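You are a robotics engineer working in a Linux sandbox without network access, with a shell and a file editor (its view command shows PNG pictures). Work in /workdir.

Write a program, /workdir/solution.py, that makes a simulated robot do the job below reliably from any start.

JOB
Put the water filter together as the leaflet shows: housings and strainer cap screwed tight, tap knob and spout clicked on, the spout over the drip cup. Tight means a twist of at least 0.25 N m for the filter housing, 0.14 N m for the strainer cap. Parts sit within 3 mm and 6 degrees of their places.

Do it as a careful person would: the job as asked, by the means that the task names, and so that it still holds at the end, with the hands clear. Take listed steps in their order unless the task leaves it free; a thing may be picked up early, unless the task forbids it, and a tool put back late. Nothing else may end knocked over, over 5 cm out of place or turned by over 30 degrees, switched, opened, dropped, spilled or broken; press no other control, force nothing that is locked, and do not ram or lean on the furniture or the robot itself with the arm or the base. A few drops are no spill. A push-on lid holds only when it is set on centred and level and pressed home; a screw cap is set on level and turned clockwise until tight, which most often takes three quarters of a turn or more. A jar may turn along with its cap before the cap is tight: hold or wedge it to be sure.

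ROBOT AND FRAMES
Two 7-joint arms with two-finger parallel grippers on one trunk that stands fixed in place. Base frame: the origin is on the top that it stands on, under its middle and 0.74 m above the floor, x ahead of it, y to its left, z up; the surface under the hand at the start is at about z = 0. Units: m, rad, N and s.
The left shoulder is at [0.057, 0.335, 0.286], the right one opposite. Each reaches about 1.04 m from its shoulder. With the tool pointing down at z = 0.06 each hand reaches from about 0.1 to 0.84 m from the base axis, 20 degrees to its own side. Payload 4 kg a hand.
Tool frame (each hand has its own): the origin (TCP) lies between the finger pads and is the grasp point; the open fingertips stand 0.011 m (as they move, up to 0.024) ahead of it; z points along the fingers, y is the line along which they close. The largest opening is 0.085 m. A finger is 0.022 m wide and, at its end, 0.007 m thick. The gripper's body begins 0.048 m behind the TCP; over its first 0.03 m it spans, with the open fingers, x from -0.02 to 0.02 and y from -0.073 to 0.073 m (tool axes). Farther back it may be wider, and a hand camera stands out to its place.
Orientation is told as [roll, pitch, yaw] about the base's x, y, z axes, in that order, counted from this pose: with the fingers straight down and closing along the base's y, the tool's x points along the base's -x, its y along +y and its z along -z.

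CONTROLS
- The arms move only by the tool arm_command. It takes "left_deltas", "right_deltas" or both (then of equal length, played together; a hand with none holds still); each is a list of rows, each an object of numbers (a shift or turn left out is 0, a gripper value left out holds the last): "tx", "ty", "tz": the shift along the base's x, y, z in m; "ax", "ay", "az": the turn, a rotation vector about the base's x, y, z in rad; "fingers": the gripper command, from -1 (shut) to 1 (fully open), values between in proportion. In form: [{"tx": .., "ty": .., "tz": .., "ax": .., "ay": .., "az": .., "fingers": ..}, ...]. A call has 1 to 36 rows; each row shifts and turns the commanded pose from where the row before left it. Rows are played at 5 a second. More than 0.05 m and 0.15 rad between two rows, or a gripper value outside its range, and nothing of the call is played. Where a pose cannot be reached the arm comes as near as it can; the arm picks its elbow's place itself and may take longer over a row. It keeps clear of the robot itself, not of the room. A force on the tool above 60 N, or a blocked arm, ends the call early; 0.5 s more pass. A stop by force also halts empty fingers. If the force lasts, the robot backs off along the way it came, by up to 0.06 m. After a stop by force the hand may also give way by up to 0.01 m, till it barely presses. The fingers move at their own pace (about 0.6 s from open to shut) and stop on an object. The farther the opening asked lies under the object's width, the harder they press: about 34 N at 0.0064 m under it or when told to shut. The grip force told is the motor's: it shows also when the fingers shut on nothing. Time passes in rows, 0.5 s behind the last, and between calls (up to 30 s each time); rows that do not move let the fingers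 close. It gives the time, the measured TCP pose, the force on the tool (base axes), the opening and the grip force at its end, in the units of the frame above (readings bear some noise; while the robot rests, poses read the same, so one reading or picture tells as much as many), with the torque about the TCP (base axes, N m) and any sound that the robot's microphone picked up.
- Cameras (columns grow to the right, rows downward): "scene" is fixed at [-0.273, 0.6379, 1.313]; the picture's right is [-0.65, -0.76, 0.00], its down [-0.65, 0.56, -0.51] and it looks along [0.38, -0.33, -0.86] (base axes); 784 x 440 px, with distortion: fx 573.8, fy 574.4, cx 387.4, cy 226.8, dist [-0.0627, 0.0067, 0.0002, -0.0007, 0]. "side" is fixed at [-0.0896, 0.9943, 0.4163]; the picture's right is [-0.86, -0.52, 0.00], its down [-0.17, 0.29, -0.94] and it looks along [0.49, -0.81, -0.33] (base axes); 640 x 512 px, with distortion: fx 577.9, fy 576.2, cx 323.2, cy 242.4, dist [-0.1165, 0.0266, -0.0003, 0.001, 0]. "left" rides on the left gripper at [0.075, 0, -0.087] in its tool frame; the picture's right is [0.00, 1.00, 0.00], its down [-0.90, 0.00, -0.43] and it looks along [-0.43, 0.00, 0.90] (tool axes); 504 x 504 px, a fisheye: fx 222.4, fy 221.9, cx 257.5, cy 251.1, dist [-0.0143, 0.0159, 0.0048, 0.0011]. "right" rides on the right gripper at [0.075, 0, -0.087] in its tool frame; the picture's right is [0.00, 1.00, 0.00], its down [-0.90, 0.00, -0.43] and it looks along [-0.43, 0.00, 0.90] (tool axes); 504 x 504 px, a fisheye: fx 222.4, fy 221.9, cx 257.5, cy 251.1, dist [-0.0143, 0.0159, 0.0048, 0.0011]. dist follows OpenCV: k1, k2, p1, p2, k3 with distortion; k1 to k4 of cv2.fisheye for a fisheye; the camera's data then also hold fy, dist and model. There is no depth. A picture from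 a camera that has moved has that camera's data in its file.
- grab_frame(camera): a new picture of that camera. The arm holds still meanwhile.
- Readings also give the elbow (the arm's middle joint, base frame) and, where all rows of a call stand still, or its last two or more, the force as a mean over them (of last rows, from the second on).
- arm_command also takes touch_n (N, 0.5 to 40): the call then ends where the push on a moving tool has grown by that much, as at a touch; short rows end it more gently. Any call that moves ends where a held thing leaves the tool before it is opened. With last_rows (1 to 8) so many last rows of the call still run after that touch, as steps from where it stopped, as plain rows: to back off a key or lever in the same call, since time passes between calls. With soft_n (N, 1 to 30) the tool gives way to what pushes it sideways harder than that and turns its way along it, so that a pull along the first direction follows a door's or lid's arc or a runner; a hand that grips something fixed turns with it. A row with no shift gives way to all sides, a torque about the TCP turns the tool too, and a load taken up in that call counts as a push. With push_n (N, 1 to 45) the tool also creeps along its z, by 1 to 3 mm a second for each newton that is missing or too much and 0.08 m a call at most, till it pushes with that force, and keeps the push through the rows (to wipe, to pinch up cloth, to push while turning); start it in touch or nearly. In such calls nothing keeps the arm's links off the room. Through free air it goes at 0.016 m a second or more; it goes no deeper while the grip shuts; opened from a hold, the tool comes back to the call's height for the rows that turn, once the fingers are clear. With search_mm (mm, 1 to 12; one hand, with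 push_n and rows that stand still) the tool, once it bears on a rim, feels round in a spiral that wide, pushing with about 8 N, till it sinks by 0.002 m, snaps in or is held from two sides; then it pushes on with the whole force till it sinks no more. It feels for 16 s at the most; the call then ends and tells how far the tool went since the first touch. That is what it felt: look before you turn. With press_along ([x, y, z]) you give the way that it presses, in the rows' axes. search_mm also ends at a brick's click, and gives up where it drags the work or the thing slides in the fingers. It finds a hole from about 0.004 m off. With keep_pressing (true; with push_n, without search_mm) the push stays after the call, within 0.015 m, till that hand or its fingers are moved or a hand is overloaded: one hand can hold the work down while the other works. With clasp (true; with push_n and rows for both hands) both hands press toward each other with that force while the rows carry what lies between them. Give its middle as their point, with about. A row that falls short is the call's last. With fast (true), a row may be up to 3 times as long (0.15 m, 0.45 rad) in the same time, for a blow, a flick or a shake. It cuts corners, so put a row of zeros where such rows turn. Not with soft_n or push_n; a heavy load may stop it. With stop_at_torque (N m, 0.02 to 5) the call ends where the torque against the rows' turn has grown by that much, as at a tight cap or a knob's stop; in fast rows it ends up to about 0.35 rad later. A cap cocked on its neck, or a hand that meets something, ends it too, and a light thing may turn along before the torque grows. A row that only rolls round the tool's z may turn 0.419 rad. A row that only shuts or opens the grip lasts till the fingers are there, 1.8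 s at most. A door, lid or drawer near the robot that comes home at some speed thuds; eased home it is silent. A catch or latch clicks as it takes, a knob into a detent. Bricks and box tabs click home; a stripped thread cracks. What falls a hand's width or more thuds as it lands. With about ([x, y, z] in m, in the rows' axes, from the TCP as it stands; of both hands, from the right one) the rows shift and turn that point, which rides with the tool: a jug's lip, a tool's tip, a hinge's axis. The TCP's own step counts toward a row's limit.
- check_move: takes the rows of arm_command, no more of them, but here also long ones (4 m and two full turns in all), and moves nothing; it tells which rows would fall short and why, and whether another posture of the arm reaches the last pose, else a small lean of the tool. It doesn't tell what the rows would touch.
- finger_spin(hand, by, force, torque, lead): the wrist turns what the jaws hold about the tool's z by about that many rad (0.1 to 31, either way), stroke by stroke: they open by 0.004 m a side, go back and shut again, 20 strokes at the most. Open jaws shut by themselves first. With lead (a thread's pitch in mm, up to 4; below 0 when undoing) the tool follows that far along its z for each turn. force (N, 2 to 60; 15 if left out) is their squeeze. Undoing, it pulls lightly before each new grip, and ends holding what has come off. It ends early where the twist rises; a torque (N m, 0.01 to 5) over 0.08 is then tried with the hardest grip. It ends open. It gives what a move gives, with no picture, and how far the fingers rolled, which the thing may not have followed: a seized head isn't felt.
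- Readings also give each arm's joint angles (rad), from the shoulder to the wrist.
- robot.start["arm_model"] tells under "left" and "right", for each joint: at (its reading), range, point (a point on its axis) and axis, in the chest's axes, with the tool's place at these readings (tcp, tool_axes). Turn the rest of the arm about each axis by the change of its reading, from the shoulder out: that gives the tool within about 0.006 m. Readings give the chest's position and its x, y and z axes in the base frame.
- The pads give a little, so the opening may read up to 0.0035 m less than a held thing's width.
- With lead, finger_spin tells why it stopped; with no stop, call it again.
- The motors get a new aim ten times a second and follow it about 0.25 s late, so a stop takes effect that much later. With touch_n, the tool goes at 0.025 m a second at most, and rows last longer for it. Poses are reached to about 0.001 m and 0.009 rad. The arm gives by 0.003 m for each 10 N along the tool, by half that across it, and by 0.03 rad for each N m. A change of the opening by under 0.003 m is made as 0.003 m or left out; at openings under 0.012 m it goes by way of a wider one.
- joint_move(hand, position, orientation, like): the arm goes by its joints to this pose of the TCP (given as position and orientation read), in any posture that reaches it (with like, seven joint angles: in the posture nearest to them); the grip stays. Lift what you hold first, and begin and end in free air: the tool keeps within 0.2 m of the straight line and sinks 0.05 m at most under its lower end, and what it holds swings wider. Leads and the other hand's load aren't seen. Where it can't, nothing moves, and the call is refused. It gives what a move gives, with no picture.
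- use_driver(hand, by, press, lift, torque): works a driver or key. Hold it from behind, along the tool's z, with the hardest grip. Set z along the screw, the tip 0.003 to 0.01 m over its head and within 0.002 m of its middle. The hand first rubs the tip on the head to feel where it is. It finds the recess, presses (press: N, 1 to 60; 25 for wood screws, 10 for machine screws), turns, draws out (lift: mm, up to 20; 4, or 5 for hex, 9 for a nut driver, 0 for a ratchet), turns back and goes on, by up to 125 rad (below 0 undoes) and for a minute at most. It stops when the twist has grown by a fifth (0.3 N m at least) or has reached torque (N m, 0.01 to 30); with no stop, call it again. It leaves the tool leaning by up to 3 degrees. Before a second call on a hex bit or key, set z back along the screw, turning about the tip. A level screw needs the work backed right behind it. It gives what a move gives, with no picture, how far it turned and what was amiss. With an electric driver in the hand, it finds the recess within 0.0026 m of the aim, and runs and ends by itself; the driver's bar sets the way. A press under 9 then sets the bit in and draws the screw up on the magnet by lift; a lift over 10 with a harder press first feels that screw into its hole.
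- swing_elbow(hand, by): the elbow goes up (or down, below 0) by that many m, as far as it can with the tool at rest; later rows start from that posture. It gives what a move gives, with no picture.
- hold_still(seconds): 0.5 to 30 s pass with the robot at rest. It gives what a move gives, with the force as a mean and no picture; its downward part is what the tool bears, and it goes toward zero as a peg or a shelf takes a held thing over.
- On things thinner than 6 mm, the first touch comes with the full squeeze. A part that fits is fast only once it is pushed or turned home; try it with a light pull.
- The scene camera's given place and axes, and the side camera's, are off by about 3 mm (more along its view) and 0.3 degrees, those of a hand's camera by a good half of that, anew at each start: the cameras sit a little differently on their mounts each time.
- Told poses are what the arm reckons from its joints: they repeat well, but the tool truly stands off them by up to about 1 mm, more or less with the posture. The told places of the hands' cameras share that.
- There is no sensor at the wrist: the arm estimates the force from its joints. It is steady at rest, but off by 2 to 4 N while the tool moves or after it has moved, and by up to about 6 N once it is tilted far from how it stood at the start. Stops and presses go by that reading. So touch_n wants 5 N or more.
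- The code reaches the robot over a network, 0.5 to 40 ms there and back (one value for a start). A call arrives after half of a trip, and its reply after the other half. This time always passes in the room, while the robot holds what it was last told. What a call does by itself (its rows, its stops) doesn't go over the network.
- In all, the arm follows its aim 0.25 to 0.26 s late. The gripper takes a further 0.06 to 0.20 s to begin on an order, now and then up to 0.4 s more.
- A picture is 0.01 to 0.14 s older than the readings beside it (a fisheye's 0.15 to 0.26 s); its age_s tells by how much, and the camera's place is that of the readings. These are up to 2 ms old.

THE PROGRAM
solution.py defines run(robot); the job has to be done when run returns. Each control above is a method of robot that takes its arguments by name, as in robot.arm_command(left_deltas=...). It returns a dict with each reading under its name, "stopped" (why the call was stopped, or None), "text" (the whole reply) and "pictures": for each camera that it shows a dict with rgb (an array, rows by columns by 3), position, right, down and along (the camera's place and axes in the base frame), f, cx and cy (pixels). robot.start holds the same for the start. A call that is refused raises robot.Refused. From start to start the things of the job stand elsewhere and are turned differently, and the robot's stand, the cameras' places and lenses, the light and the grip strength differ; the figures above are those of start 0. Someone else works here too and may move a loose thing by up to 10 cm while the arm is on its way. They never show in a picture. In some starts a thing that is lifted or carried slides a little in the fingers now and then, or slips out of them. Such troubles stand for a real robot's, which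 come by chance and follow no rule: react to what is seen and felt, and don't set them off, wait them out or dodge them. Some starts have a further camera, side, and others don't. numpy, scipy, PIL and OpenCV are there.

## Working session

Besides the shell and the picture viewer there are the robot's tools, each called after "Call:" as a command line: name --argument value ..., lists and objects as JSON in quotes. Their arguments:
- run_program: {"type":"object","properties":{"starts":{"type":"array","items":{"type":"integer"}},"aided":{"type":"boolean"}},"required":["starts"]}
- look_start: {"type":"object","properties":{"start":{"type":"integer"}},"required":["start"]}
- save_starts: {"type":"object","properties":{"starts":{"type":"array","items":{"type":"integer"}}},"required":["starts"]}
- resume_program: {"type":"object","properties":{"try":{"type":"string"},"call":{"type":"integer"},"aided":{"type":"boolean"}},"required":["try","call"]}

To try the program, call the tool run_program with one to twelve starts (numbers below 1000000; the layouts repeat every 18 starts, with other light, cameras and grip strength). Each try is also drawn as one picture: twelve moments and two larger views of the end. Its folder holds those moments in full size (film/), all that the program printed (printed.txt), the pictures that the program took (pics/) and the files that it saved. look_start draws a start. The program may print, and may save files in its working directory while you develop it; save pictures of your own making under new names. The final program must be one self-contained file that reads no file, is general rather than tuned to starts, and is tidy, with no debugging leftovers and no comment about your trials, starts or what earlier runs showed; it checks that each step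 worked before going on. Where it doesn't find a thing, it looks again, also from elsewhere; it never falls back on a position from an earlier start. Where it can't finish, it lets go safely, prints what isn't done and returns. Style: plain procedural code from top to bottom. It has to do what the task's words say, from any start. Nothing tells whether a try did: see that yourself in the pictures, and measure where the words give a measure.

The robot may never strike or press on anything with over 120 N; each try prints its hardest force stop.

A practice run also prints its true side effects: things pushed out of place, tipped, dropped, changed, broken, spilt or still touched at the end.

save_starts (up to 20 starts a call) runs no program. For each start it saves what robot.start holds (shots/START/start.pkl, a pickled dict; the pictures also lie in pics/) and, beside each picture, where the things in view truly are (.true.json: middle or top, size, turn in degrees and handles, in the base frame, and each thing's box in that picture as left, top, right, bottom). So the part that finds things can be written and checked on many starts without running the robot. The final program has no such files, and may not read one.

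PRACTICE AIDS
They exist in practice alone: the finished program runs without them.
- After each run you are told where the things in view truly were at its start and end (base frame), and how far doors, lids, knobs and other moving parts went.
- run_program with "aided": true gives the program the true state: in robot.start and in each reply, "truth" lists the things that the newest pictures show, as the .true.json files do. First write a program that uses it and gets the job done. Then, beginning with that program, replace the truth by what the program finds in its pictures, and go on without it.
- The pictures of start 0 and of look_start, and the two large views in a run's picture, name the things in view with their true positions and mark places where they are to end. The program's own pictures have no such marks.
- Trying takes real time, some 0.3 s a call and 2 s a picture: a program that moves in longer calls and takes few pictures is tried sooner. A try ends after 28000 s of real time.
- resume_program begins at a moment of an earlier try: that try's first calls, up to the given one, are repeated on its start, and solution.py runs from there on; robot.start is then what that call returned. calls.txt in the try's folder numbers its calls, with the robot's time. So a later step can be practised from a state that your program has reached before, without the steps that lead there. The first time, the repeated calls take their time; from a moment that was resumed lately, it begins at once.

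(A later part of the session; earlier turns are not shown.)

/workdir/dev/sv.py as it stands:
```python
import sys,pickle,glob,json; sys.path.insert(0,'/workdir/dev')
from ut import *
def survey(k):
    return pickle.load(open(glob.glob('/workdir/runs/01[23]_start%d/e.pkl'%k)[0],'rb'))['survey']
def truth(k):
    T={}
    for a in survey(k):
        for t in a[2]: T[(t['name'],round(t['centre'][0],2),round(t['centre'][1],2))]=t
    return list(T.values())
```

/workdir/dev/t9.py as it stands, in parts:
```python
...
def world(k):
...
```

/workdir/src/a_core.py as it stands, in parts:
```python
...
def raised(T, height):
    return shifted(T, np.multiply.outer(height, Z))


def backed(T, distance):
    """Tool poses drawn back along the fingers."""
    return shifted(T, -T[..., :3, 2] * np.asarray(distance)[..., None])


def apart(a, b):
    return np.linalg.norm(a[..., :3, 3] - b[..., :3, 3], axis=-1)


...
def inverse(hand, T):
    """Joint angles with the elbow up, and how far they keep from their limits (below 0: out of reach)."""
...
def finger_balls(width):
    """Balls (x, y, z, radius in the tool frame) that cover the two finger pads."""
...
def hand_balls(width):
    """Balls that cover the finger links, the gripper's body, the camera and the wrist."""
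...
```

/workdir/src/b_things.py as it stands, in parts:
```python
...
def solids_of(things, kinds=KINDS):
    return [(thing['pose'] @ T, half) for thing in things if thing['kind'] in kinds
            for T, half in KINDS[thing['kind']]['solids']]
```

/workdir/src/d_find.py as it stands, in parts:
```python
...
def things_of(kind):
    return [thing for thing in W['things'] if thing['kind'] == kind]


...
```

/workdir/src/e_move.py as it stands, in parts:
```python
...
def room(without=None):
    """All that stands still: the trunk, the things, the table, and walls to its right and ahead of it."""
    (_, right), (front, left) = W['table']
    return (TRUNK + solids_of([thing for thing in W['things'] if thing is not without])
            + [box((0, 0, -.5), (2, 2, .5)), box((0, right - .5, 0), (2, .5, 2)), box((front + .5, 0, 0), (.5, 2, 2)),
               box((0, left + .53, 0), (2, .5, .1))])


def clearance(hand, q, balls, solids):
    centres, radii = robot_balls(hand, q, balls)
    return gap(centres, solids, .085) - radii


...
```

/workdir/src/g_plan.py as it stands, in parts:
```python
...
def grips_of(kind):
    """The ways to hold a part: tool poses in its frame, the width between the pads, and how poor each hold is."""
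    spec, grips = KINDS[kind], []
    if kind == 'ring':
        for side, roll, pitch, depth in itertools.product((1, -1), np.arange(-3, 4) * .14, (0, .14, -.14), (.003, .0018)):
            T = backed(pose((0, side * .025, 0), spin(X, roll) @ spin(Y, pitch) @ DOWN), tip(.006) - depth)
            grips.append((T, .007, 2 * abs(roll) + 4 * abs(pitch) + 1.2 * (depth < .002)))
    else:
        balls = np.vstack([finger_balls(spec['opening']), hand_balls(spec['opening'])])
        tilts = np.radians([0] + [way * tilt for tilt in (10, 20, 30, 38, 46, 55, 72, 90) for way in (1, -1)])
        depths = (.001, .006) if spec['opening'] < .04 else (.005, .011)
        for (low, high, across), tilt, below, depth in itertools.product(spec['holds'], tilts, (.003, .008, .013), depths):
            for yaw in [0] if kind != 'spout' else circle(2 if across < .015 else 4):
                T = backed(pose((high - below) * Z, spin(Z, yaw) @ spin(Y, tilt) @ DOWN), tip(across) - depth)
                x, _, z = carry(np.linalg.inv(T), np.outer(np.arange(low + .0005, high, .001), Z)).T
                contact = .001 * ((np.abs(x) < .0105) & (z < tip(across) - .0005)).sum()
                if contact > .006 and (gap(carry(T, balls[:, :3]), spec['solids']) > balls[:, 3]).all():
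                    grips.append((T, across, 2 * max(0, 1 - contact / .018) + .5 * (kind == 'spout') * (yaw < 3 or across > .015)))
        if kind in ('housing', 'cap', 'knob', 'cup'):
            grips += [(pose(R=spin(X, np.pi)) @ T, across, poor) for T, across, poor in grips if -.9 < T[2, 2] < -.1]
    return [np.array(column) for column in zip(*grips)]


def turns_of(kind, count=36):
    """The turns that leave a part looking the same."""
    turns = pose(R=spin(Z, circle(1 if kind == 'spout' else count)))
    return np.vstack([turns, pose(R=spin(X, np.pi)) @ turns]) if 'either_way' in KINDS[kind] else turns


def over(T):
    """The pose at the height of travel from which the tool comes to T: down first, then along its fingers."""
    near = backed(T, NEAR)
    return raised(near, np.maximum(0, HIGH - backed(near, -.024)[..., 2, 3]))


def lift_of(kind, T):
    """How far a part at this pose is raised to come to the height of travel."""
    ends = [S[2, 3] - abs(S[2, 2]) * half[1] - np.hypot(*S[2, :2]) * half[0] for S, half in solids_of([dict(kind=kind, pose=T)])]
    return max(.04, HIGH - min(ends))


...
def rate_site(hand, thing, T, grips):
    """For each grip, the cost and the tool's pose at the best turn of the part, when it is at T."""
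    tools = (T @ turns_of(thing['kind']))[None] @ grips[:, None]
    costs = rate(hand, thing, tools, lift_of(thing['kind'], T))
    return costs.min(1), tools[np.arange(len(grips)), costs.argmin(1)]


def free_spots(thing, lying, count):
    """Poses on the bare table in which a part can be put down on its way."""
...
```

```bash
cd /workdir; cat src/h_look.py src/j_job.py
```

```text
# ---------------------------------------------------------------- keeping track of things

# Places and headings of the left hand for looking over the table; the right hand mirrors them.
LOOKOUTS = [[(.35, .15, .33, -1.57), (.24, .08, .33, -2.6), (.5, .1, .35, 0),
             (.48, .38, .35, .3), (.33, .4, .33, 1.57), (.16, .46, .42, 2.9)],
            [(.3, .42, .33, 2.2), (.45, .4, .33, 1), (.42, .25, .33, -.5), (.3, .02, .33, -1.2), (.2, .15, .33, -2.9)]]
# The plainest parts are sought first, so that the others are not mistaken for them.
SEARCH_ORDER = ('carbon cartridge', 'mineral cartridge', 'knob', 'ring', 'spout', 'cap', 'cup',
                'sediment cartridge', 'housing', 'strainer')


def lookouts(hand, tour):
    side = W['arm'][hand]['side']
    return [pose((x, side * y, z), spin(Z, np.pi + side * heading) @ DOWN) for x, y, z, heading in LOOKOUTS[tour]]


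def forget(things):
    W['things'] = [thing for thing in W['things'] if not any(thing is gone for gone in things)]


def loose_parts():
    return [thing for thing in W['things'] if thing['kind'] in SEARCH_ORDER and 'seat' not in thing and 'held' not in thing]


def missing(kind):
    return sum(step[0] == kind for step in STEPS) - len(things_of(kind))


def move_base(T):
    W['base']['pose'] = T
    for thing in W['things']:
        if 'seat' in thing:
            thing['pose'] = T @ thing['seat']


def find_base(scan):
    found = find_large('base', scan, circle(120))
    if found and 'base' not in W:
        W['base'] = found[0]
        W['things'] += found
        calibrate(W['base'], ON_TABLE, scan['views'], scan['screens'])
    elif found:
        move_base(found[0]['pose'])
    return bool(found)


def survey():
    """Finds everything afresh, and goes round a second time from other places if something stays unseen."""
    views = []
    for tour in range(len(LOOKOUTS)):
        for hand in (W['hand'], other(W['hand'])):
            if width(hand) > .02:
                play(hand, fingers(0))
            views += [look(hand) for T in lookouts(hand, tour) if travel(hand, T)]
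            W['hand'] = hand
        if not things_of('leaflet'):
            W['things'] += find_large('leaflet', make_scan(views, (.3, -.5), (.9, .4)), np.arange(-.3, .31, .03))
            W['table'] = find_table(make_scan(views, (-.22, -1), (.86, .86)))
        scan = make_scan(views, W['table'][0] + .025, W['table'][1] - .025)
        if not find_base(scan):
            continue
        forget(loose_parts() + things_of('tray'))
        scan['maps'].clear()
        W['things'] += find_large('tray', scan, circle(120)[:60], 2)
        for share in (1, .7):
            for kind in SEARCH_ORDER:
                find_parts(kind, scan, missing(kind), share)
        for ring in loose_parts():
            for tray in things_of('tray'):
                if ring['kind'] == 'ring' and covers(tray, ring['pose'][:3, 3]) and ring['pose'][2, 3] > .01:
                    W['things'].append(dict(kind='rails', pose=pose((*ring['pose'][:2, 3], 0), tray['pose'][:3, :3])))
        if not any(missing(kind) for kind in SEARCH_ORDER):
            break


def find_again(thing, hand, view):
    """Seeks a part that is no longer where it was: nearby first, then all over the table."""
    forget([thing])
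    place, views = thing['pose'][:3, 3], [view]
    low, high = np.maximum(place[:2] - .17, W['table'][0] + .025), np.minimum(place[:2] + .17, W['table'][1] - .025)
    for T in sorted(lookouts(hand, 0), key=lambda T: apart(T, thing['pose']))[:3]:
        if travel(hand, T):
            views.append(look(hand))
        if len(views) > 2 and find_parts(thing['kind'], make_scan(views, low, high), 1, 1):
            return
    survey()


def follow_base(view, around):
    """Fits the base to a picture, most closely around one place on it; False if it is not where it was."""
    T = W['base']['pose']
    base = dict(kind='base', pose=pose((*T[:2, 3], 0), spin(Z, np.arctan2(T[1, 0], T[0, 0]))))
    others = screens(W['base'])
    if fit(base, [view], (.01, .01, .0007, .003, .003, .05), others, (7, 5, 3, 2, 2), pose(around)) < .25:
        return in_sight(base, view, others) < .12
    move_base(base['pose'])
    return True


def find_base_again(hand):
    views = []
    for T in sorted(lookouts(hand, 0), key=lambda T: apart(T, W['base']['pose']))[:4]:
        views += [look(hand)] if travel(hand, T) else []
    centre = W['base']['pose'][:2, 3]
    return find_base(make_scan(views, centre - .35, centre + .35))


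def follow_parts(view, target):
    """Fits the loose parts around the target to a picture, and gives the first that is not where it was."""
    for thing in sorted(loose_parts(), key=lambda thing: apart(thing['pose'], target['pose'])):
        others, seen = screens(thing), dict(thing)
        if thing is target or (apart(thing['pose'], target['pose']) < .16 and in_sight(thing, view, others) > .7):
            settle(seen, [view], others, (7, 5, 3, 2, 2))
            share = seen['match'] / KINDS[thing['kind']]['sure']
            if share > (.6 if thing is target else .9):
                thing.update(seen)
            elif share < .3 or thing is target:
                return thing
    return None


def follow_load(thing, hand, view):
    """Fits the held part to a picture, since it may have slid or swung between the pads."""
    T, ring = tool(hand), thing['kind'] == 'ring'
    pads, others = backed(T, -.015), screens(thing)
    spread = (.002, .001, .002, .1, .05, .05) if ring else (.002, .001, .002, .004, .03, .004)
    options = []
    for angle in (0, .15, -.15, .35, -.35):
        option = dict(thing, pose=pads @ pose(R=spin(X if ring else Y, angle)) @ np.linalg.inv(pads) @ T @ thing['held'])
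        options.append((fit(option, [view], spread, others, (7, 5, 3, 2, 2), pads) - .2 * abs(angle), option['pose']))
        if options[0][0] > KINDS[thing['kind']]['sure']:
            break
    best, thing['pose'] = max(options, key=lambda option: option[0])
    if best > .5 * KINDS[thing['kind']]['sure']:
        thing['held'] = np.linalg.inv(T) @ thing['pose']
    thing['pose'] = T @ thing['held']


def calibrate_hand(hand):
    """Turns the hand about its own axis over the base, which shows exactly where its camera sits."""
    T = pose(W['base']['pose'][:3, 3] + .19 * Z, DOWN)
    shoulder = W['arm'][hand]['shoulder']
    out = (T[:3, 3] - shoulder) * (1, 1, 0)
    T = shifted(T, unit(out) * np.clip(np.linalg.norm(out), .25, .6) - out)
    q, views = inverse(hand, T)[0], []
    for roll in np.array([2.1, 0, -2.1]) * np.sign(joints(hand)[6] + 1e-6):
        if park(other(hand)) and travel_by_joints(hand, np.r_[q[:6], roll]):
            views.append(look(hand))
    base, before = dict(W['base']), dict(W['mount'])
    calibrate(base, (.02, .02, .0003, .005, .005, .1), views, screens(W['base']))
    if len(views) == 3 and match(base, views, screens(W['base'])) > .3:
        W['calibrated'].add(hand)
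    else:
        W['mount'] = before


# ---------------------------------------------------------------- handling parts

def holds(hand, thing):
    return width(hand) > thing['across'] - .004


def withdraw(hand):
    """Draws the open hand back along its fingers and up."""
    T = tool(hand)
    feel(hand, backed(T, .02), force=12)
    line(hand, backed(T, NEAR))
    line(hand, over(T))


def approach(thing, hand, T):
    """Brings the open fingers around a part, looking at it on the way; False if it has to be planned anew."""
    grip, start = np.linalg.inv(thing['pose']) @ T, thing['pose']
    if not travel(hand, over(T)):
        W['failed'].append((hand, T))
        return False
    W['hand'] = hand
    play(hand, fingers(KINDS[thing['kind']]['opening']))
    for back in (NEAR, 0)[int(apart(over(T), backed(T, NEAR)) < .04):]:
        view = look(hand)
        gone = follow_parts(view, thing)
        T = thing['pose'] @ grip
        if gone or thing['pose'][:3, 2] @ start[:3, 2] < .99 or apart(thing['pose'], start) > .015 or rate(hand, thing, T, .04) > 9:
            line(hand, raised(tool(hand), max(0, HIGH + .024 - tool(hand)[2, 3])))
            if gone:
                find_again(gone, hand, view)
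            return False
        if back == 0:
            line(hand, backed(T, NEAR), .005)
        if feel(hand, backed(T, back)) > .0025:
            W['failed'].append((hand, T))
            withdraw(hand)
            return False
    return True


def pick(thing, hand, T, across):
    """Grips a part and lifts it to the height of travel."""
    nominal = np.linalg.inv(T) @ thing['pose']
    if not approach(thing, hand, T):
        return False
    thing['across'], T = across, tool(hand)
    play(hand, fingers(across - .01))
    if holds(hand, thing) and width(hand) < across + .004:
        thing['held'] = np.linalg.inv(T) @ thing['pose']
        thing['held'][1, 3] = nominal[1, 3]
        if feel(hand, raised(T, .025), force=12) < .003:
            line(hand, raised(T, lift_of(thing['kind'], thing['pose'])), .02)
            return True
        line(hand, T, .005)
        del thing['held']
    W['failed'].append((hand, T))
    play(hand, fingers(KINDS[thing['kind']]['opening']))
    withdraw(hand)
    return False


def aim(thing, goal, near):
    """The tool's pose that brings the held part to the goal, turned as little as may be from the pose near."""
    options = goal @ turns_of(thing['kind'], 180) @ np.linalg.inv(thing['held'])
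    return options[(options[:, :3, :3] * near[:3, :3]).sum((1, 2)).argmax()]


def on_base(seat):
    """A pose on the base, standing level."""
    T = W['base']['pose'] @ seat
    return pose(T[:3, 3], spin(Z, np.arctan2(T[1, 0], T[0, 0])))


def line_up(thing, hand, goal, seat):
    """Carries the held part to just over its place, and gives the tool's pose for setting it there, or None."""
    drop = LET_GO.get(thing['kind'], 0) if seat is not None else 0
    for _ in range(3):
        goal = raised(on_base(seat), drop) if seat is not None else goal
        (cost,), (T,) = rate_site(hand, thing, goal, np.linalg.inv(thing['held'])[None])
        lift = lift_of(thing['kind'], goal)
        if cost == np.inf or not holds(hand, thing):
            return None
        if not travel(hand, raised(T, lift)):
            W['failed'].append((hand, T))
            continue
        for height, lower in ((lift, .028), (.028, .012)):
            view = look(hand)
            if not holds(hand, thing):
                return None
            follow_load(thing, hand, view)
            if seat is not None and not follow_base(view, goal[:3, 3]):
                line(hand, raised(T, lift))
                find_base_again(hand)
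                break
            goal = raised(on_base(seat), drop) if seat is not None else goal
            before, T = T, aim(thing, goal, T)
            if apart(T, before) > .004 and rate(hand, thing, T, lift) == np.inf:
                line(hand, raised(before, lift))
                break
            line(hand, raised(T, height), .005)
            if lower < .02:
                return T
            if feel(hand, raised(T, lower)) > .003:
                line(hand, raised(T, lift))
                break
    return None


def press(hand, force, **options):
    """Presses straight down, and tells whether a click was heard."""
    play(hand, [{}] * 6, push_n=force, press_along=[0, 0, -1], **options)
    return 'heard' in W['now']


def set_down(thing, hand, T, seated):
    """Lowers the held part from just over T until it bears, and tells whether it went all the way."""
    kind = thing['kind']
    if kind == 'ring' and seated:
        feel(hand, raised(T, -.014), .002, 5, .012)
        return tool(hand)[2, 3] < T[2, 3] + .001
    spare = 0 if seated and kind in LET_GO else .004
    clicked = False
    if feel(hand, raised(T, .006), .004) < .002:
        feel(hand, raised(T, -spare), .002, 6, spare + .002)
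    if seated and tool(hand)[2, 3] > T[2, 3] + .003:
        clicked = press(hand, 9, search_mm=5)
        feel(hand, raised(T, -spare) if tool(hand)[2, 3] > T[2, 3] + .02 else pose(tool(hand)[:3, 3] * (1, 1, 0) + (T[2, 3] - spare) * Z, tool(hand)[:3, :3]), .002, 6, spare + .002)
    if tool(hand)[2, 3] > T[2, 3] + .003:
        return False
    if seated and kind in CLICKS:
        clicked = clicked or any(press(hand, force) for force in (24, 32))
        if not clicked:
            clicked = feel(hand, raised(tool(hand), .008), .001, 8) > .004
        return clicked
    return True


def put(thing, hand, goal, seat=None):
    """Sets the held part on the table or on its seat, and lets go; False if it is still held or was lost."""
    for _ in range(3):
        T = line_up(thing, hand, goal, seat)
        if T is None:
            break
        if set_down(thing, hand, T, seat is not None) and holds(hand, thing):
            thing['pose'] = on_base(seat) if seat is not None else goal
            del thing['held']
            play(hand, fingers(KINDS[thing['kind']]['opening']))
            withdraw(hand)
            return True
        feel(hand, raised(tool(hand), .03), force=15)
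        line(hand, raised(T, lift_of(thing['kind'], goal)))
    return False


def put_aside(thing, hand):
    """Gets rid of a part that could not be fitted in the grip that it has; if it fell, everything is sought anew."""
    for lying in (False, True) if thing['kind'] != 'spout' else ():
        for spot in free_spots(thing, lying, 3):
            if holds(hand, thing) and put(thing, hand, spot):
                return
    if holds(hand, thing) and put(thing, hand, thing['taken from']):
        return
    if holds(hand, thing):
        raise RuntimeError('there is no place to put the part down')
    forget([thing])
    line(hand, raised(tool(hand), max(0, HIGH + .024 - tool(hand)[2, 3])))
    survey()


def sits(thing, hand, seat):
    """Looks whether a part that was let go is on its seat."""
    view = look(hand)
    follow_base(view, thing['pose'][:3, 3])
    seen = dict(thing, pose=on_base(seat))
    tilt = .1 if thing['kind'] == 'ring' else .01
    share = fit(seen, [view], (.003, .003, .003, tilt, tilt, .01), screens(thing)) / KINDS[thing['kind']]['sure']
    return share > .4 and apart(seen['pose'], on_base(seat)) < .004 and seen['pose'][2, 2] > .99, view


def screw(thing):
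    """Turns a housing or the cap clockwise, stroke by stroke, until its twist shows that it is tight."""
    spec, (pitch, tight) = KINDS[thing['kind']], THREADS[thing['kind']]
    across = 2 * spec['radius']
    grip = backed(pose((spec['half'] - .018) * Z, DOWN), tip(across))
    options = []
    for hand in HANDS:
        tools = thing['pose'] @ pose(R=spin(Z, -circle(72))) @ grip
        cost = rate(hand, thing, raised(tools, -3 * pitch), .04)
        for count in (32, 25, 18, 12, 8):
            worst = np.max([np.roll(cost, -i) for i in range(count + 1)], 0)
            options.append((worst.min() + 40 / count + .5 * (hand != W['hand']), hand, tools[worst.argmin()], circle(72)[count]))
    cost, hand, T, stroke = min(options, key=lambda option: option[0])
    if cost == np.inf or not travel(hand, over(T)):
        return False
    W['hand'] = hand
    play(hand, fingers(spec['opening']))
    view = look(hand)
    if not follow_base(view, thing['pose'][:3, 3]):
        find_base_again(hand)
        return False
    T[:2, 3] = on_base(thing['seat'])[:2, 3]
    line(hand, over(T), .005)
    done, turned = feel(hand, T) > .003, 0
    stops = 0
    while not done and turned < 4.5 * 2 * np.pi:
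        play(hand, fingers(across - .004))
        start = tool(hand)
        if abs(width(hand) - across) > .004:
            break
        free = play(hand, rows_of(-pitch * stroke / 2 / np.pi * Z, -stroke * Z, .01), stop_at_torque=tight)
        gained = -turn_between(start[:3, :3], tool(hand)[:3, :3])[2]
        turned += gained
        stops = 0 if free else 1 if gained > .5 else stops + 1
        done = stops >= 2 and turned > 2.5 * 2 * np.pi or stops >= 4
        play(hand, fingers(spec['opening']))
        if not done:
            line(hand, raised(T, -pitch * min(turned / 2 / np.pi, 3)))
    play(hand, fingers(spec['opening']))
    withdraw(hand)
    thing['seat'] = raised(thing['seat'], -pitch * min(turned / 2 / np.pi, 3))
    move_base(W['base']['pose'])
    return stops >= 2 and sits(thing, hand, thing['seat'])[0]


def fit_part(kind, seat):
    """Brings a part of this kind to its seat on the base, and gives it, or None."""
    W['failed'] = []
    for _ in range(12):
        if missing(kind):
            survey()
        plans = [(thing, plan_move(thing, on_base(seat))) for thing in loose_parts() if thing['kind'] == kind]
        plans = [(plan[0], thing, *plan[1:]) for thing, plan in plans if plan]
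        if not plans:
            survey()
            continue
        _, thing, hand, T, across, spot = min(plans, key=lambda plan: plan[0])
        if hand not in W['calibrated']:
            calibrate_hand(hand)
        thing['taken from'] = thing['pose']
        if not pick(thing, hand, T, across):
            continue
        if not put(thing, hand, *([spot] if spot is not None else [on_base(seat), seat])):
            put_aside(thing, hand)
        elif spot is None:
            good, view = sits(thing, hand, seat)
            if good:
                thing['seat'] = seat
                return thing
            find_again(thing, hand, view)
    return None


# ---------------------------------------------------------------- the job

def run(robot):
    W.clear()
    W.update(robot=robot, now=robot.start, things=[], failed=[], hand='left', calibrated=set(),
             mount={hand: np.eye(4) for hand in HANDS}, table=np.array([(-.1, -.6), (.66, .42)]))
    load_arms(robot.start)
    left = [name for _, name, _ in STEPS]
    try:
        for hand in HANDS:
            play(hand, fingers(0) + rows_of(max(0, .33 - tool(hand)[2, 3]) * Z, 0 * Z, .03))
        survey()
        for kind, name, seat in STEPS if 'base' in W else ():
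            thing = fit_part(kind, seat)
            if thing is None or (kind in THREADS and not any(screw(thing) for _ in range(3))):
                break
            left.remove(name)
    except (RuntimeError, robot.Refused) as trouble:
        print('Stopped:', trouble)
    for hand in HANDS:
        park(hand)
    print('Not fitted: ' + ', '.join(left) if left else 'The water filter is put together.')
```

```bash
cd /workdir; cat dev/off.py dev/t9.py dev/t10.py dev/mk.sh; head -40 dev/all.txt; ls runs | head -80; du -sh runs; df -h /workdir | tail -1
```

```text
import sys,pickle,time; sys.path.insert(0,'/workdir/dev')
from sv import survey as load_survey, truth, save, grid
import glob
for f in sorted(glob.glob('/workdir/src/[a-y]_*.py')): exec(compile(open(f).read(),f,'exec'))
NAME={'sealing ring':'ring','filter housing':'housing','mesh strainer':'strainer','strainer cap':'cap','tap knob':'knob','drip cup':'cup','water filter base':'base','water filter leaflet':'leaflet','cartridge tray':'tray','spout tray':'tray'}
def true_pose(t):
    kind=NAME.get(t['name'],t['name']); c=np.array(t['centre']); y=np.radians(t['yaw'])
    if kind=='base': T=pose((*c[:2],0),spin(Z,y))
    elif kind=='tray': T=pose((*c[:2],0),spin(Z,y+np.pi/2))
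    elif kind=='leaflet': T=pose((*c[:2],0),spin(Z,y+np.pi/2))@pose((-.0965,0,0))
    elif kind=='spout': T=pose((*c[:2],.004),spin(Z,y+np.pi/2))@pose((.040,0,0),spin(Y,-.035))
    elif t['tilt']>60: T=pose(c,spin(Z,y)@spin(Y,np.pi/2))
    else: T=pose(c)
    return dict(kind=kind,pose=T)
def setup(k):
    W.clear(); load_arms(pickle.load(open('/workdir/shots/%d/start.pkl'%k,'rb'))); W['mount']={h:np.eye(4) for h in HANDS}
def views_of(k):
    return [make_view(p,HANDS[i//6],r) for i,(p,r,_) in enumerate(load_survey(k))]
def rgb_of(v,dim=True):
    im=np.exp(v['image'][...,:3])-10
    if dim: im=im*(1-.5*(1-v['image'][...,3:]))+(1-v['image'][...,3:])*np.array([60,0,60])
    return np.clip(im,0,255).astype(np.uint8)
def overlay(v,things,zoom=2,at=None,size=60,others=(),dim=True):
    im=rgb_of(v,dim); o=np.zeros(2)
    if at is not None:
        c=project(v,np.array(at,float)); o=np.round(c)-size; im=cv2.warpAffine(im,np.array([[1,0,-o[0]],[0,1,-o[1]]],float),(2*size,2*size))
    im=cv2.resize(im,None,fx=zoom,fy=zoom,interpolation=cv2.INTER_CUBIC)
    for t in things:
        P,out,px,off,cl=edges(t,v,2,others)
        for uv,c in zip((project(v,P)-o+.5)*zoom-.5,cl):
            cv2.circle(im,(int(uv[0]*16),int(uv[1]*16)),16,(255,255,0) if c>.4 else (255,0,255),-1,16,4)
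    return im
exec(open('/workdir/dev/off.py').read())
np.set_printoptions(precision=2,suppress=True,linewidth=200)
def world(k):
    setup(k); _,_,W['table']=pickle.load(open('/tmp/big%d.pkl'%k,'rb')); W['things']=[true_pose(t) for t in truth(k)]; W['failed']=[]; W['hand']='left'
    # thin out duplicates
    T=[]
    for t in W['things']:
        if not any(u['kind']==t['kind'] and apart(u['pose'],t['pose'])<.02 for u in T): T.append(t)
    W['things']=T
    for kind in ('tray','leaflet'):
        if len(things_of(kind))<1+(kind=='tray'):
            W['things']=[t for t in W['things'] if t['kind']!=kind]+[t for t in pickle.load(open('/tmp/big%d.pkl'%k,'rb'))[0] if t['kind']==kind]
    for r in things_of('ring'):
        r['pose'][2,3]=.0145
        tr=min(things_of('tray'),key=lambda t:apart(t['pose'],r['pose'])); W['things'].append(dict(kind='rails',pose=pose((*r['pose'][:2,3],0),tr['pose'][:3,:3])))
if __name__=='__main__':
  for k in [int(a) for a in sys.argv[1:]] or range(18):
    world(k); base=things_of('base')[0]; s='#%d'%k; t0=time.time()
    for kind,name,seat in STEPS:
        thing=[t for t in things_of(kind) if 'seat' not in t][0]; goal=base['pose']@seat
        for n in range(3):
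            p=plan_move(thing,goal)
            if p is None: s+=' %s:NONE'%kind[:3]; break
            _,hand,T,w,spot=p; W['hand']=hand
            c=rate(hand,thing,T,lift_of(kind,thing['pose']))
            s+=' %s:%s%.0f/%.1f'%(kind[:3],hand[0],np.degrees(np.arccos(-T[2,2])),c)
            if spot is None: break
            s+='>'; thing['pose']=spot
        thing['pose']=goal; thing['seat']=seat
    print(s,'%.0fs'%(time.time()-t0))
__name__='x'; exec(open('/workdir/dev/t9.py').read())
for k in (0,7):
    world(k); base=things_of('base')[0]; grips,widths,poor=grips_of('housing')
    print(len(grips),sorted(set(np.round(np.degrees(np.arccos(-grips[:,2,2])),0).tolist())))
    for thing,(kind,name,seat) in zip(things_of('housing'),STEPS[6:9]):
        goal=base['pose']@seat
        print(thing['pose'][:3,3],thing['pose'][:3,2],[(h,rate_site(h,thing,thing['pose'],grips)[0][:len(grips)*2//3].min().round(2),rate_site(h,thing,goal,grips)[0].min().round(2)) for h in HANDS])
        print([s[:3,3] for s in free_spots(thing,5)],[rate_site(h,thing,free_spots(thing,5)[0],grips)[0].min() for h in HANDS])
#!/bin/bash
cat /workdir/dev/lib0.py /workdir/dev/lib1.py "$1" > /workdir/solution.py
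---- 0 ['scene', 'right', 'left', 'side'] [0.4159, 0.627, 0.2651] [0.3731, 0.0481, 0.3561] [-0.273   0.6379  1.313 ] [0.0001, 0.0, 0.2857]
   carbon cartridge [0.413, -0.25, 0.052] [0.034, 0.034, 0.095] 2.0 0 
   drip cup [0.55, -0.222, 0.012] [0.048, 0.048, 0.024] 90.0 0 
   filter housing [0.138, 0.477, 0.027] [0.054, 0.054, 0.106] -111.0 90 
   filter housing [0.383, -0.453, 0.027] [0.054, 0.054, 0.106] -33.0 90 
   filter housing [0.586, 0.382, 0.027] [0.054, 0.054, 0.106] -34.0 90 
   mesh strainer [0.392, 0.526, 0.016] [0.017, 0.017, 0.032] -93.0 0 
   mineral cartridge [0.4, 0.455, 0.052] [0.034, 0.034, 0.095] -56.0 0 
   sealing ring [0.228, -0.208, 0.015] [0.055, 0.055, 0.005] -85.0 0 
   sealing ring [0.25, 0.372, 0.015] [0.055, 0.055, 0.005] -90.0 0 
   sealing ring [0.25, 0.46, 0.015] [0.055, 0.055, 0.005] -90.0 0 
   sediment cartridge [0.382, 0.346, 0.052] [0.034, 0.034, 0.095] -55.0 0 
   spout [0.389, -0.31, 0.071] [0.022, 0.097, 0.136] -85.0 2 
   strainer cap [0.179, 0.16, 0.015] [0.036, 0.036, 0.03] 72.0 0 
   tap knob [0.366, -0.262, 0.015] [0.032, 0.032, 0.022] 9.0 0 
   water filter base [0.334, 0.061, 0.029] [0.335, 0.155, 0.058] -79.0 0 
   water filter leaflet [0.603, 0.064, 0.133] [0.42, 0.193, 0.265] -89.0 0 
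---- 1 ['scene', 'right', 'left', 'side'] [0.4528, 0.6006, 0.2971] [0.3735, 0.0451, 0.2934] [0.1367 0.8823 0.8269] [0.0, -0.0001, 0.2859]
   carbon cartridge [0.285, -0.382, 0.052] [0.034, 0.034, 0.095] 104.0 0 
   drip cup [0.176, -0.005, 0.012] [0.048, 0.048, 0.024] -17.0 0 
   filter housing [0.153, -0.177, 0.027] [0.054, 0.054, 0.106] -89.0 90 
   filter housing [0.295, 0.579, 0.027] [0.054, 0.054, 0.106] 141.0 90 
   filter housing [0.58, 0.353, 0.027] [0.054, 0.054, 0.106] 75.0 90 
   mesh strainer [0.173, 0.455, 0.008] [0.017, 0.017, 0.032] -114.0 90 
   mineral cartridge [0.19, 0.547, 0.048] [0.034, 0.034, 0.095] 38.0 0 
   sealing ring [0.243, 0.364, 0.015] [0.055, 0.055, 0.005] -93.0 0 
   sealing ring [0.248, 0.452, 0.015] [0.055, 0.055, 0.005] -93.0 0 
   sealing ring [0.256, -0.239, 0.015] [0.055, 0.055, 0.005] -89.0 0 
   sediment cartridge [0.312, 0.388, 0.052] [0.034, 0.034, 0.095] 48.0 0 
   spout [0.411, -0.351, 0.071] [0.022, 0.097, 0.136] -89.0 2 
   strainer cap [0.176, 0.138, 0.015] [0.036, 0.036, 0.03] -67.0 0 
   tap knob [0.328, -0.282, 0.015] [0.032, 0.032, 0.022] 17.0 0 
   water filter base [0.35, 0.067, 0.029] [0.335, 0.155, 0.058] -92.0 0 
   water filter leaflet [0.592, 0.06, 0.133] [0.42, 0.193, 0.265] -90.0 0 
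---- 2 ['scene', 'right', 'left', 'side'] [0.4285, 0.4079, 0.3538] [0.3759, -0.0093, 0.2799] [0.2551 1.0178 0.9449] [0.0002, -0.0001, 0.2859]
   carbon cartridge [0.261, -0.502, 0.052] [0.034, 0.034, 0.095] 32.0 0 
   drip cup [0.159, -0.601, 0.012] [0.048, 0.048, 0.024] -8.0 0 
   filter housing [0.174, -0.223, 0.027] [0.054, 0.054, 0.106] 111.0 90 
   filter housing [0.199, -0.027, 0.027] [0.054, 0.054, 0.106] -103.0 90 
   filter housing [0.533, 0.216, 0.027] [0.054, 0.054, 0.106] -101.0 90 
002_start0
003_start0
004_start0
005_start12
006_start12
007_start12
008_start12
009_start12
010_start12
011_start12
012_start0
012_start1
012_start13
012_start14
012_start15
012_start8
013_start10
013_start11
013_start12
013_start16
013_start17
013_start2
013_start3
013_start4
013_start5
013_start6
013_start7
013_start9
014_start12
015_start12
015_start30
015_start48
016_start12
016_start30
017_start12
642M	runs
/dev/vda        252G  2.1G   80G   3% /
```

```bash
cd /workdir; ls /tmp/big*.pkl | wc -l; cat > dev/t11.py <<'EOF'
__name__='x'; exec(open('/workdir/dev/t9.py').read())
world(1); base=things_of('base')[0]
for kind,name,seat in STEPS[:9]:
    thing=[t for t in things_of(kind) if 'seat' not in t][0]; thing['pose']=base['pose']@seat; thing['seat']=seat
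thing=things_of('strainer')[0]; print(thing['pose'])
grips,widths,poor=grips_of('strainer')
print(len(grips),sorted(set(np.round(np.degrees(np.arccos(-grips[:,2,2])),0).tolist())))
for h in HANDS:
    c=rate_site(h,thing,thing['pose'],grips)[0]; print(h,c)
    c=rate_site(h,thing,raised(base['pose']@STEPS[9][2],.004),grips)[0]; print(h,c)
    tools=((thing['pose']@turns_of('strainer'))[None]@grips[:,None]).reshape(-1,4,4)
    tools=tools[tools[:,2,2]<-.5]
    q,s=inverse(h,tools); print(len(tools),(s>.04).sum())
    lift=lift_of('strainer',thing['pose'])
    for nm,P in (('b02',backed(tools,.02)),('near',backed(tools,NEAR)),('over',over(tools)),('lift',raised(tools,lift))):
        q2,s2=inverse(h,P); print(nm,((s>.04)&(s2>.04)).sum(), ((s>.04)&(s2>.04)&(np.abs(q2-q)[:,4:].max(1)<1)).sum())
    ok=s>.04
    print(np.round(np.degrees(np.arccos(-tools[ok][:,2,2]))))
EOF
python dev/t11.py
```

```text
18
[[-0.    0.91 -0.41  0.17]
 [-0.   -0.41 -0.91  0.46]
 [-1.    0.    0.    0.01]
 [ 0.    0.    0.    1.  ]]
87 [0.0, 10.0, 20.0, 30.0, 38.0, 46.0, 55.0, 72.0, 90.0]
left [inf inf inf inf inf inf inf inf inf inf inf inf inf inf inf inf inf inf inf inf inf inf inf inf inf inf inf inf inf inf inf inf inf inf inf inf inf inf inf inf inf inf inf inf inf inf inf inf inf
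 inf inf inf inf inf inf inf inf inf inf inf inf inf inf inf inf inf inf inf inf inf inf inf inf inf inf inf inf inf inf inf inf inf inf inf inf inf inf]
left [0.89 0.89  inf  inf  inf 1.3  1.32  inf  inf  inf 1.26 1.27  inf  inf  inf 1.75  inf  inf  inf  inf 1.65  inf  inf  inf  inf  inf  inf  inf  inf  inf  inf  inf  inf  inf  inf  inf  inf  inf  inf
  inf  inf  inf  inf  inf  inf  inf  inf  inf  inf  inf  inf  inf  inf  inf  inf  inf  inf  inf  inf  inf  inf  inf  inf  inf  inf  inf  inf  inf  inf  inf  inf  inf  inf  inf  inf  inf  inf  inf
  inf  inf  inf  inf  inf  inf  inf  inf  inf]
1048 510
b02 510 510
near 510 510
over 505 505
lift 505 505
[58. 55. 53. 52. 53. 55. 58. 58. 55. 53. 52. 53. 55. 58. 58. 55. 53. 52. 53. 55. 58. 58. 55. 53. 52. 53. 55. 58. 58. 55. 53. 52. 53. 55. 58. 53. 55. 58. 58. 55. 53. 53. 55. 58. 58. 55. 53. 53. 55.
 58. 58. 55. 53. 53. 55. 58. 58. 55. 53. 53. 55. 58. 58. 55. 53. 57. 51. 47. 45. 44. 45. 47. 51. 57. 57. 51. 47. 45. 44. 45. 47. 51. 57. 57. 51. 47. 45. 44. 45. 47. 51. 57. 57. 51. 47. 45. 44. 45.
 47. 51. 57. 57. 51. 47. 45. 44. 45. 47. 51. 57. 45. 47. 51. 57. 57. 51. 47. 45. 45. 47. 51. 57. 57. 51. 47. 45. 45. 47. 51. 57. 57. 51. 47. 45. 45. 47. 51. 57. 57. 51. 47. 45. 45. 47. 51. 57. 57.
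 51. 47. 45. 58. 58. 51. 45. 40. 36. 35. 36. 40. 45. 51. 58. 58. 58. 51. 45. 40. 36. 35. 36. 40. 45. 51. 58. 58. 58. 51. 45. 40. 36. 35. 36. 40. 45. 51. 58. 58. 58. 51. 45. 40. 36. 35. 36. 40. 45.
 51. 58. 58. 58. 51. 45. 40. 36. 35. 36. 40. 45. 51. 58. 58. 36. 40. 45. 51. 58. 58. 51. 45. 40. 36. 58. 36. 40. 45. 51. 58. 58. 51. 45. 40. 36. 58. 36. 40. 45. 51. 58. 58. 51. 45. 40. 36. 58. 36.
 40. 45. 51. 58. 58. 51. 45. 40. 36. 58. 36. 40. 45. 51. 58. 58. 51. 45. 40. 36. 52. 43. 52. 43. 35. 27. 21. 18. 21. 27. 35. 43. 52. 52. 43. 52. 43. 35. 27. 21. 18. 21. 27. 35. 43. 52. 52. 43. 52.
 43. 35. 27. 21. 18. 21. 27. 35. 43. 52. 52. 43. 52. 43. 35. 27. 21. 18. 21. 27. 35. 43. 52. 52. 43. 52. 43. 35. 27. 21. 18. 21. 27. 35. 43. 52. 52. 43. 21. 27. 35. 43. 52. 52. 43. 35. 27. 21. 52.
 43. 21. 27. 35. 43. 52. 52. 43. 35. 27. 21. 52. 43. 21. 27. 35. 43. 52. 52. 43. 35. 27. 21. 52. 43. 21. 27. 35. 43. 52. 52. 43. 35. 27. 21. 52. 43. 21. 27. 35. 43. 52. 52. 43. 35. 27. 21. 50. 40.
 30. 50. 60. 50. 30. 40. 50. 60. 50. 40. 30. 50. 60. 50. 30. 40. 50. 60. 50. 40. 30. 50. 60. 50. 30. 40. 50. 60. 50. 40. 30. 50. 60. 50. 30. 40. 50. 60. 50. 40. 30. 50. 60. 50. 30. 40. 50. 60. 50.
 40. 30. 50. 60. 50. 30. 40. 50. 60. 50. 60. 50. 40. 30. 30. 40. 50. 60. 50. 50. 60. 50. 40. 30. 30. 40. 50. 60. 50. 50. 60. 50. 40. 30. 30. 40. 50. 60. 50. 50. 60. 50. 40. 30. 30. 40. 50. 60. 50.
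 50. 60. 50. 40. 30. 30. 40. 50. 60. 50. 50. 60. 50. 40. 30. 30. 40. 50. 60. 50.]
right [inf inf inf inf inf inf inf inf inf inf inf inf inf inf inf inf inf inf inf inf inf inf inf inf inf inf inf inf inf inf inf inf inf inf inf inf inf inf inf inf inf inf inf inf inf inf inf inf inf
 inf inf inf inf inf inf inf inf inf inf inf inf inf inf inf inf inf inf inf inf inf inf inf inf inf inf inf inf inf inf inf inf inf inf inf inf inf inf]
right [0.48 0.48  inf  inf  inf 0.76 0.77  inf  inf  inf 0.77 0.78  inf  inf  inf 1.21  inf  inf  inf  inf 1.2   inf  inf  inf  inf  inf  inf  inf  inf  inf  inf  inf  inf  inf  inf  inf  inf  inf  inf
  inf  inf  inf  inf  inf  inf  inf  inf  inf  inf  inf  inf  inf  inf  inf  inf  inf  inf  inf  inf  inf  inf  inf  inf  inf  inf  inf  inf  inf  inf  inf  inf  inf  inf  inf  inf  inf  inf  inf
  inf  inf  inf  inf  inf  inf  inf  inf  inf]
1048 330
b02 330 330
near 330 330
over 326 266
lift 310 226
[58. 55. 52. 53. 55. 58. 58. 55. 52. 53. 55. 58. 58. 55. 52. 53. 55. 58. 58. 55. 52. 53. 55. 58. 58. 55. 52. 53. 55. 58. 52. 53. 55. 58. 58. 55. 53. 52. 53. 55. 58. 58. 55. 53. 52. 53. 55. 58. 58.
 55. 53. 52. 53. 55. 58. 58. 55. 53. 52. 53. 55. 58. 58. 55. 53. 57. 51. 47. 45. 44. 45. 47. 51. 57. 57. 51. 47. 45. 44. 45. 47. 51. 57. 57. 51. 47. 45. 44. 45. 47. 51. 57. 57. 51. 47. 45. 44. 45.
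 47. 51. 57. 57. 51. 47. 45. 44. 45. 47. 51. 57. 44. 45. 47. 51. 57. 57. 51. 47. 45. 44. 45. 47. 51. 57. 57. 51. 47. 45. 44. 45. 47. 51. 57. 57. 51. 47. 45. 44. 45. 47. 51. 57. 57. 51. 47. 45. 44.
 45. 47. 51. 57. 57. 51. 47. 45. 58. 51. 45. 40. 36. 35. 36. 40. 45. 51. 58. 58. 51. 45. 40. 36. 35. 36. 40. 45. 51. 58. 58. 51. 45. 40. 36. 35. 36. 40. 45. 51. 58. 58. 51. 45. 40. 36. 35. 36. 40.
 45. 51. 58. 58. 51. 45. 40. 36. 35. 36. 40. 45. 51. 58. 35. 36. 40. 45. 51. 58. 58. 51. 45. 40. 36. 35. 36. 40. 45. 51. 58. 58. 51. 45. 40. 36. 35. 36. 40. 45. 51. 58. 58. 51. 45. 40. 36. 35. 36.
 40. 45. 51. 58. 58. 51. 45. 40. 36. 35. 36. 40. 45. 51. 58. 58. 51. 45. 40. 36. 52. 43. 35. 21. 18. 21. 52. 43. 35. 21. 18. 21. 52. 43. 35. 21. 18. 21. 52. 43. 35. 21. 18. 21. 52. 43. 35. 21. 18.
 21. 18. 21. 52. 43. 35. 27. 21. 18. 21. 52. 43. 35. 27. 21. 18. 21. 52. 43. 35. 27. 21. 18. 21. 52. 43. 35. 27. 21. 18. 21. 52. 43. 35. 27. 21.]
```

```bash
cd /workdir; cat >> dev/t11.py <<'EOF'
print('-----')
spec=KINDS['strainer']; shut=.017
pads = np.vstack([finger_balls(spec['opening']), finger_balls(shut)[:4], finger_balls(shut)[13:17]])
balls = np.vstack([pads, hand_balls(spec['opening'])])
for t in W['things']:
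    if apart(t['pose'],thing['pose'])<.25: print(t['kind'],t['pose'][:3,3],t['pose'][:2,0])
h='left'
tools=((thing['pose']@turns_of('strainer'))[None]@grips[:,None]).reshape(-1,4,4); tools=tools[tools[:,2,2]<-.5]
q,s=inverse(h,tools); ok=s>.04
for nm,sol in [('table',[box((0,0,-.5),(2,2,.5))]),('trunk',TRUNK)]+[(t['kind'],solids_of([t])) for t in W['things'] if t is not thing and apart(t['pose'],thing['pose'])<.25]:
    c=clearance(h,q[ok],balls,sol); print(nm,((c[:,:len(pads)].min(1)>.0015)).sum(),(c[:,len(pads):].min(1)>.004).sum(), c[:,:len(pads)].min(1).max())
EOF
python dev/t11.py | sed -n '/-----/,$p'; python dev/crop.py 1:strainer 2>&1 | tail -3; cat dev/crop.py | head -30
```

```text
-----
strainer [0.17 0.46 0.01] [-0. -0.]
tray [0.34 0.38 0.  ] [ 1.   -0.05]
rails [0.25 0.45 0.  ] [ 1.   -0.05]
rails [0.24 0.36 0.  ] [ 1.   -0.05]
table 2 281 0.0036473397631198168
trunk 510 509 0.07850000089406967
tray 106 332 0.021425040438771248
rails 484 362 0.03694180026650429
rails 510 490 0.07850000089406967
import sys; sys.path.insert(0,'/workdir/dev')
from sv import *
def crops(k,name,n=4,size=.075,px=150):
    out=[]
    for t in truth(k):
        if name not in t['name']: continue
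        V=[]
        for c,_,_ in survey(k):
            uv=project(c,t['centre']); d=np.array(t['centre'])-c['position']; D=np.linalg.norm(d)
            if np.hypot(*(uv-252))<230 and (uv[1]<255 or (uv[1]<290 and abs(uv[0]-257)>40)): V.append((D,c,d/D))
        V.sort(key=lambda v:v[0])
        for i in range(n):
            if i>=len(V): out.append(np.zeros((px,px,3),np.uint8)); continue
            D,c,d=V[i]; ex=np.cross(d,[0,0,1]); ex/=np.linalg.norm(ex); ey=np.cross(d,ex)
            im=plane(c,t['centre'],ex,ey,px,px,2*size/px).copy()
            if i==0: cv2.putText(im,str(k),(2,12),0,.45,(255,0,0))
            out.append(im)
    return out
if __name__=='__main__':
    ims=[]
    for a in sys.argv[1:]:
        k,name=a.split(':'); ims+=crops(int(k),name,size=.075 if name in('housing','spout','sedi','carbon','mineral') else .04)
    save('/workdir/dev/a.png',grid(ims,12))
```

```bash
cd /workdir; sed -i 's/depths = (.001, .006) if/depths = (-.004, .001, .006) if/' src/g_plan.py; timeout 570 python dev/t9.py 1 3 4 5 6
```

```text
#1 rin:r16/1.9 rin:r8/1.3 rin:l8/1.3 sed:l10/0.1 car:r10/0.4 min:l10/0.2 hou:l35/1.4 hou:l45/0.7 hou:l10/0.2> hou:l36/0.6 str:NONE cap:r10/0.2 kno:r10/0.3 cup:r0/0.1 spo:r2/0.0 18s
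#3 rin:r8/1.3 rin:r8/1.3 rin:l16/1.0 sed:l0/0.0 car:l0/0.0 min:l0/0.0 hou:l35/0.5 hou:l35/0.5 hou:r36/0.5 str:r0/0.0 cap:r10/0.1 kno:r20/0.4 cup:r10/0.4 spo:r2/0.1 11s
#4 rin:r8/1.3 rin:r8/1.3 rin:r16/1.5 sed:r0/0.0 car:r0/0.0 min:r0/0.2 hou:r10/0.2> hou:r36/0.6 hou:r0/0.1> hou:r36/0.6 hou:r18/0.3> hou:l36/1.1> hou:r0/0.0 str:l0/0.0 cap:l10/0.2 kno:r20/0.4 cup:r10/0.2 spo:r2/0.1 25s
#5 rin:r8/1.3 rin:r8/1.3 rin:r16/1.3 sed:r0/0.0 car:r38/0.6 min:r0/0.6 hou:l10/0.2> hou:r40/0.7 hou:r52/0.7 hou:r10/0.3> hou:r36/0.7 str:l0/0.0 cap:l10/0.2 kno:r10/0.5 cup:l0/0.0 spo:r2/0.1 19s
#6 rin:r8/1.7 rin:r8/1.3 rin:l16/1.0 sed:l0/0.3 car:r10/0.1 min:l0/0.0 hou:l10/0.3> hou:l36/0.7 hou:r35/0.7 hou:r36/0.7 str:r0/0.0 cap:r20/0.3 kno:r10/0.1 cup:r10/0.2 spo:r12/0.2 15s
```

```bash
cd /workdir; cat >> dev/t11.py <<'EOF'
print('======')
for h in HANDS:
    c,T=rate_site(h,thing,thing['pose'],grips); ok=np.isfinite(c); print(h,[(round(float(np.degrees(np.arccos(-g[2,2])))),round(float(x),1),round(float(np.degrees(np.arccos(-t[2,2]))))) for g,x,t in zip(grips[ok],c[ok],T[ok])])
for s in free_spots(thing,False,5): 
    c=rate_site('left',thing,s,grips)[0]; print(s[:3,3],sorted(set(round(float(np.degrees(np.arccos(-g[2,2])))) for g in grips[np.isfinite(c)])))
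EOF
python dev/t11.py | sed -n '/-----/,$p'; python dev/crop.py 1:strainer
```

```text
-----
strainer [0.17 0.46 0.01] [-0. -0.]
tray [0.34 0.38 0.  ] [ 1.   -0.05]
rails [0.25 0.45 0.  ] [ 1.   -0.05]
rails [0.24 0.36 0.  ] [ 1.   -0.05]
table 4 300 0.0036473397631198168
trunk 540 539 0.07850000089406967
tray 118 354 0.021425040438771248
rails 512 386 0.03694180026650429
rails 540 520 0.07850000089406967
======
left []
right []
[ 0.14 -0.1   0.02] [0, 10, 20, 30, 38, 46, 55]
[0.12 0.08 0.02] [0, 10, 20, 30, 38, 46, 55]
[0.22 0.08 0.02] [0, 10, 20, 30, 38, 46, 55]
[ 0.58 -0.24  0.02] [20, 30, 38, 46, 55]
[ 0.12 -0.2   0.02] [0, 10, 20, 30, 38, 46, 55]
```

View /workdir/dev/a.png

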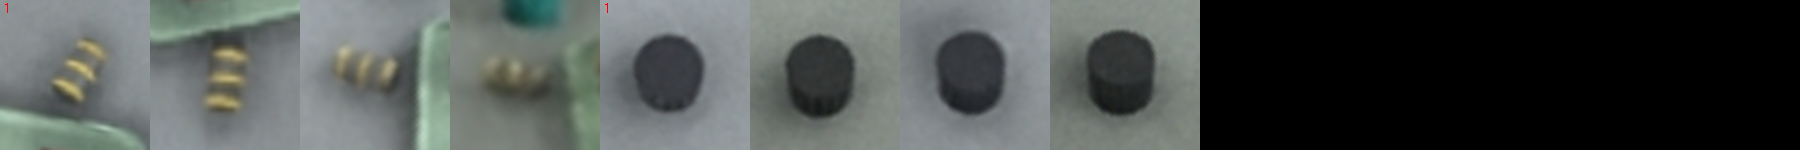

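```bash
cd /workdir; cat > dev/t11.py <<'EOF'
__name__='x'; exec(open('/workdir/dev/t9.py').read())
np.set_printoptions(precision=4)
world(1); base=things_of('base')[0]
thing=things_of('strainer')[0]; print(thing['pose'])
grips,widths,poor=grips_of('strainer')
spec=KINDS['strainer']; shut=.017
pads = np.vstack([finger_balls(spec['opening']), finger_balls(shut)[:4], finger_balls(shut)[13:17]])
balls = np.vstack([pads, hand_balls(spec['opening'])])
h='left'
for g,p in zip(grips,poor):
    tools=thing['pose']@turns_of('strainer')@g
    q,s=inverse(h,tools); ok=(s>.04)&(abs(tools[:,2,1])<.05)&(tools[:,2,2]<-.5)
    for T,qq in zip(tools[ok],q[ok]):
        c=clearance(h,qq,balls,[box((0,0,-.5),(2,2,.5))]); c2=clearance(h,qq,balls,room(thing))
        print(round(np.degrees(np.arccos(-g[2,2]))),g[:3,3],p.round(2),c[:len(pads)].min().round(4),c[len(pads):].min().round(4),c2[:len(pads)].min().round(4),c2[len(pads):].min().round(4))
EOF
python dev/t11.py
```

```text
[[-0.      0.9135 -0.4067  0.173 ]
 [-0.     -0.4067 -0.9135  0.455 ]
 [-1.      0.      0.      0.008 ]
 [ 0.      0.      0.      1.    ]]
38 [0.0112 0.     0.0274] 0.89 -0.0044 -0.0045 -0.0057 -0.029
38 [0.0143 0.     0.0263] 1.0 -0.0013 -0.0014 -0.0032 -0.0297
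38 [0.0112 0.     0.0224] 0.33 -0.0044 -0.0045 -0.0053 -0.032
38 [0.0174 0.     0.0252] 1.22 0.0018 0.0017 -0.0028 -0.0304
38 [0.0143 0.     0.0213] 0.44 -0.0013 -0.0014 -0.0025 -0.0324
38 [0.0112 0.     0.0174] 0.0 -0.0044 -0.0045 -0.0044 -0.0328
46 [0.0131 0.     0.0257] 0.78 -0.004 0.0152 -0.004 -0.0322
46 [0.0167 0.     0.0241] 1.0 -0.0004 0.0187 -0.0031 -0.0286
46 [0.0131 0.     0.0207] 0.22 -0.004 0.0152 -0.004 -0.0307
46 [0.0203 0.     0.0226] 1.22 0.0032 0.0223 -0.0014 -0.025
46 [0.0167 0.     0.0191] 0.44 -0.0004 0.0187 -0.0013 -0.0286
46 [0.0131 0.     0.0157] 0.0 -0.004 0.0152 -0.004 -0.027
55 [0.0149 0.     0.0234] 0.56 -0.0032 0.0261 -0.0036 -0.0212
55 [0.019  0.     0.0213] 1.0 0.0009 0.027 -0.0027 -0.0169
55 [0.0149 0.     0.0184] 0.0 -0.0032 0.0261 -0.0032 -0.0188
55 [0.019  0.     0.0163] 0.44 0.0009 0.027 -0.001 -0.0147
55 [0.0149 0.     0.0134] 0.0 -0.0032 0.0261 -0.0032 -0.0145
72 [0.0173 0.     0.0186] 0.44 -0.0011 0.027 -0.0034 -0.0027
72 [0.0221 0.     0.0152] 0.89 0.0036 0.027 -0.0001 -0.005
72 [0.0173 0.     0.0136] 0.0 -0.0011 0.027 -0.0016 -0.0072
72 [0.0221 0.     0.0102] 0.56 0.0036 0.027 0.0011 -0.0091
72 [0.0173 0.     0.0086] 0.0 -0.0011 0.027 -0.0011 -0.0114
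```

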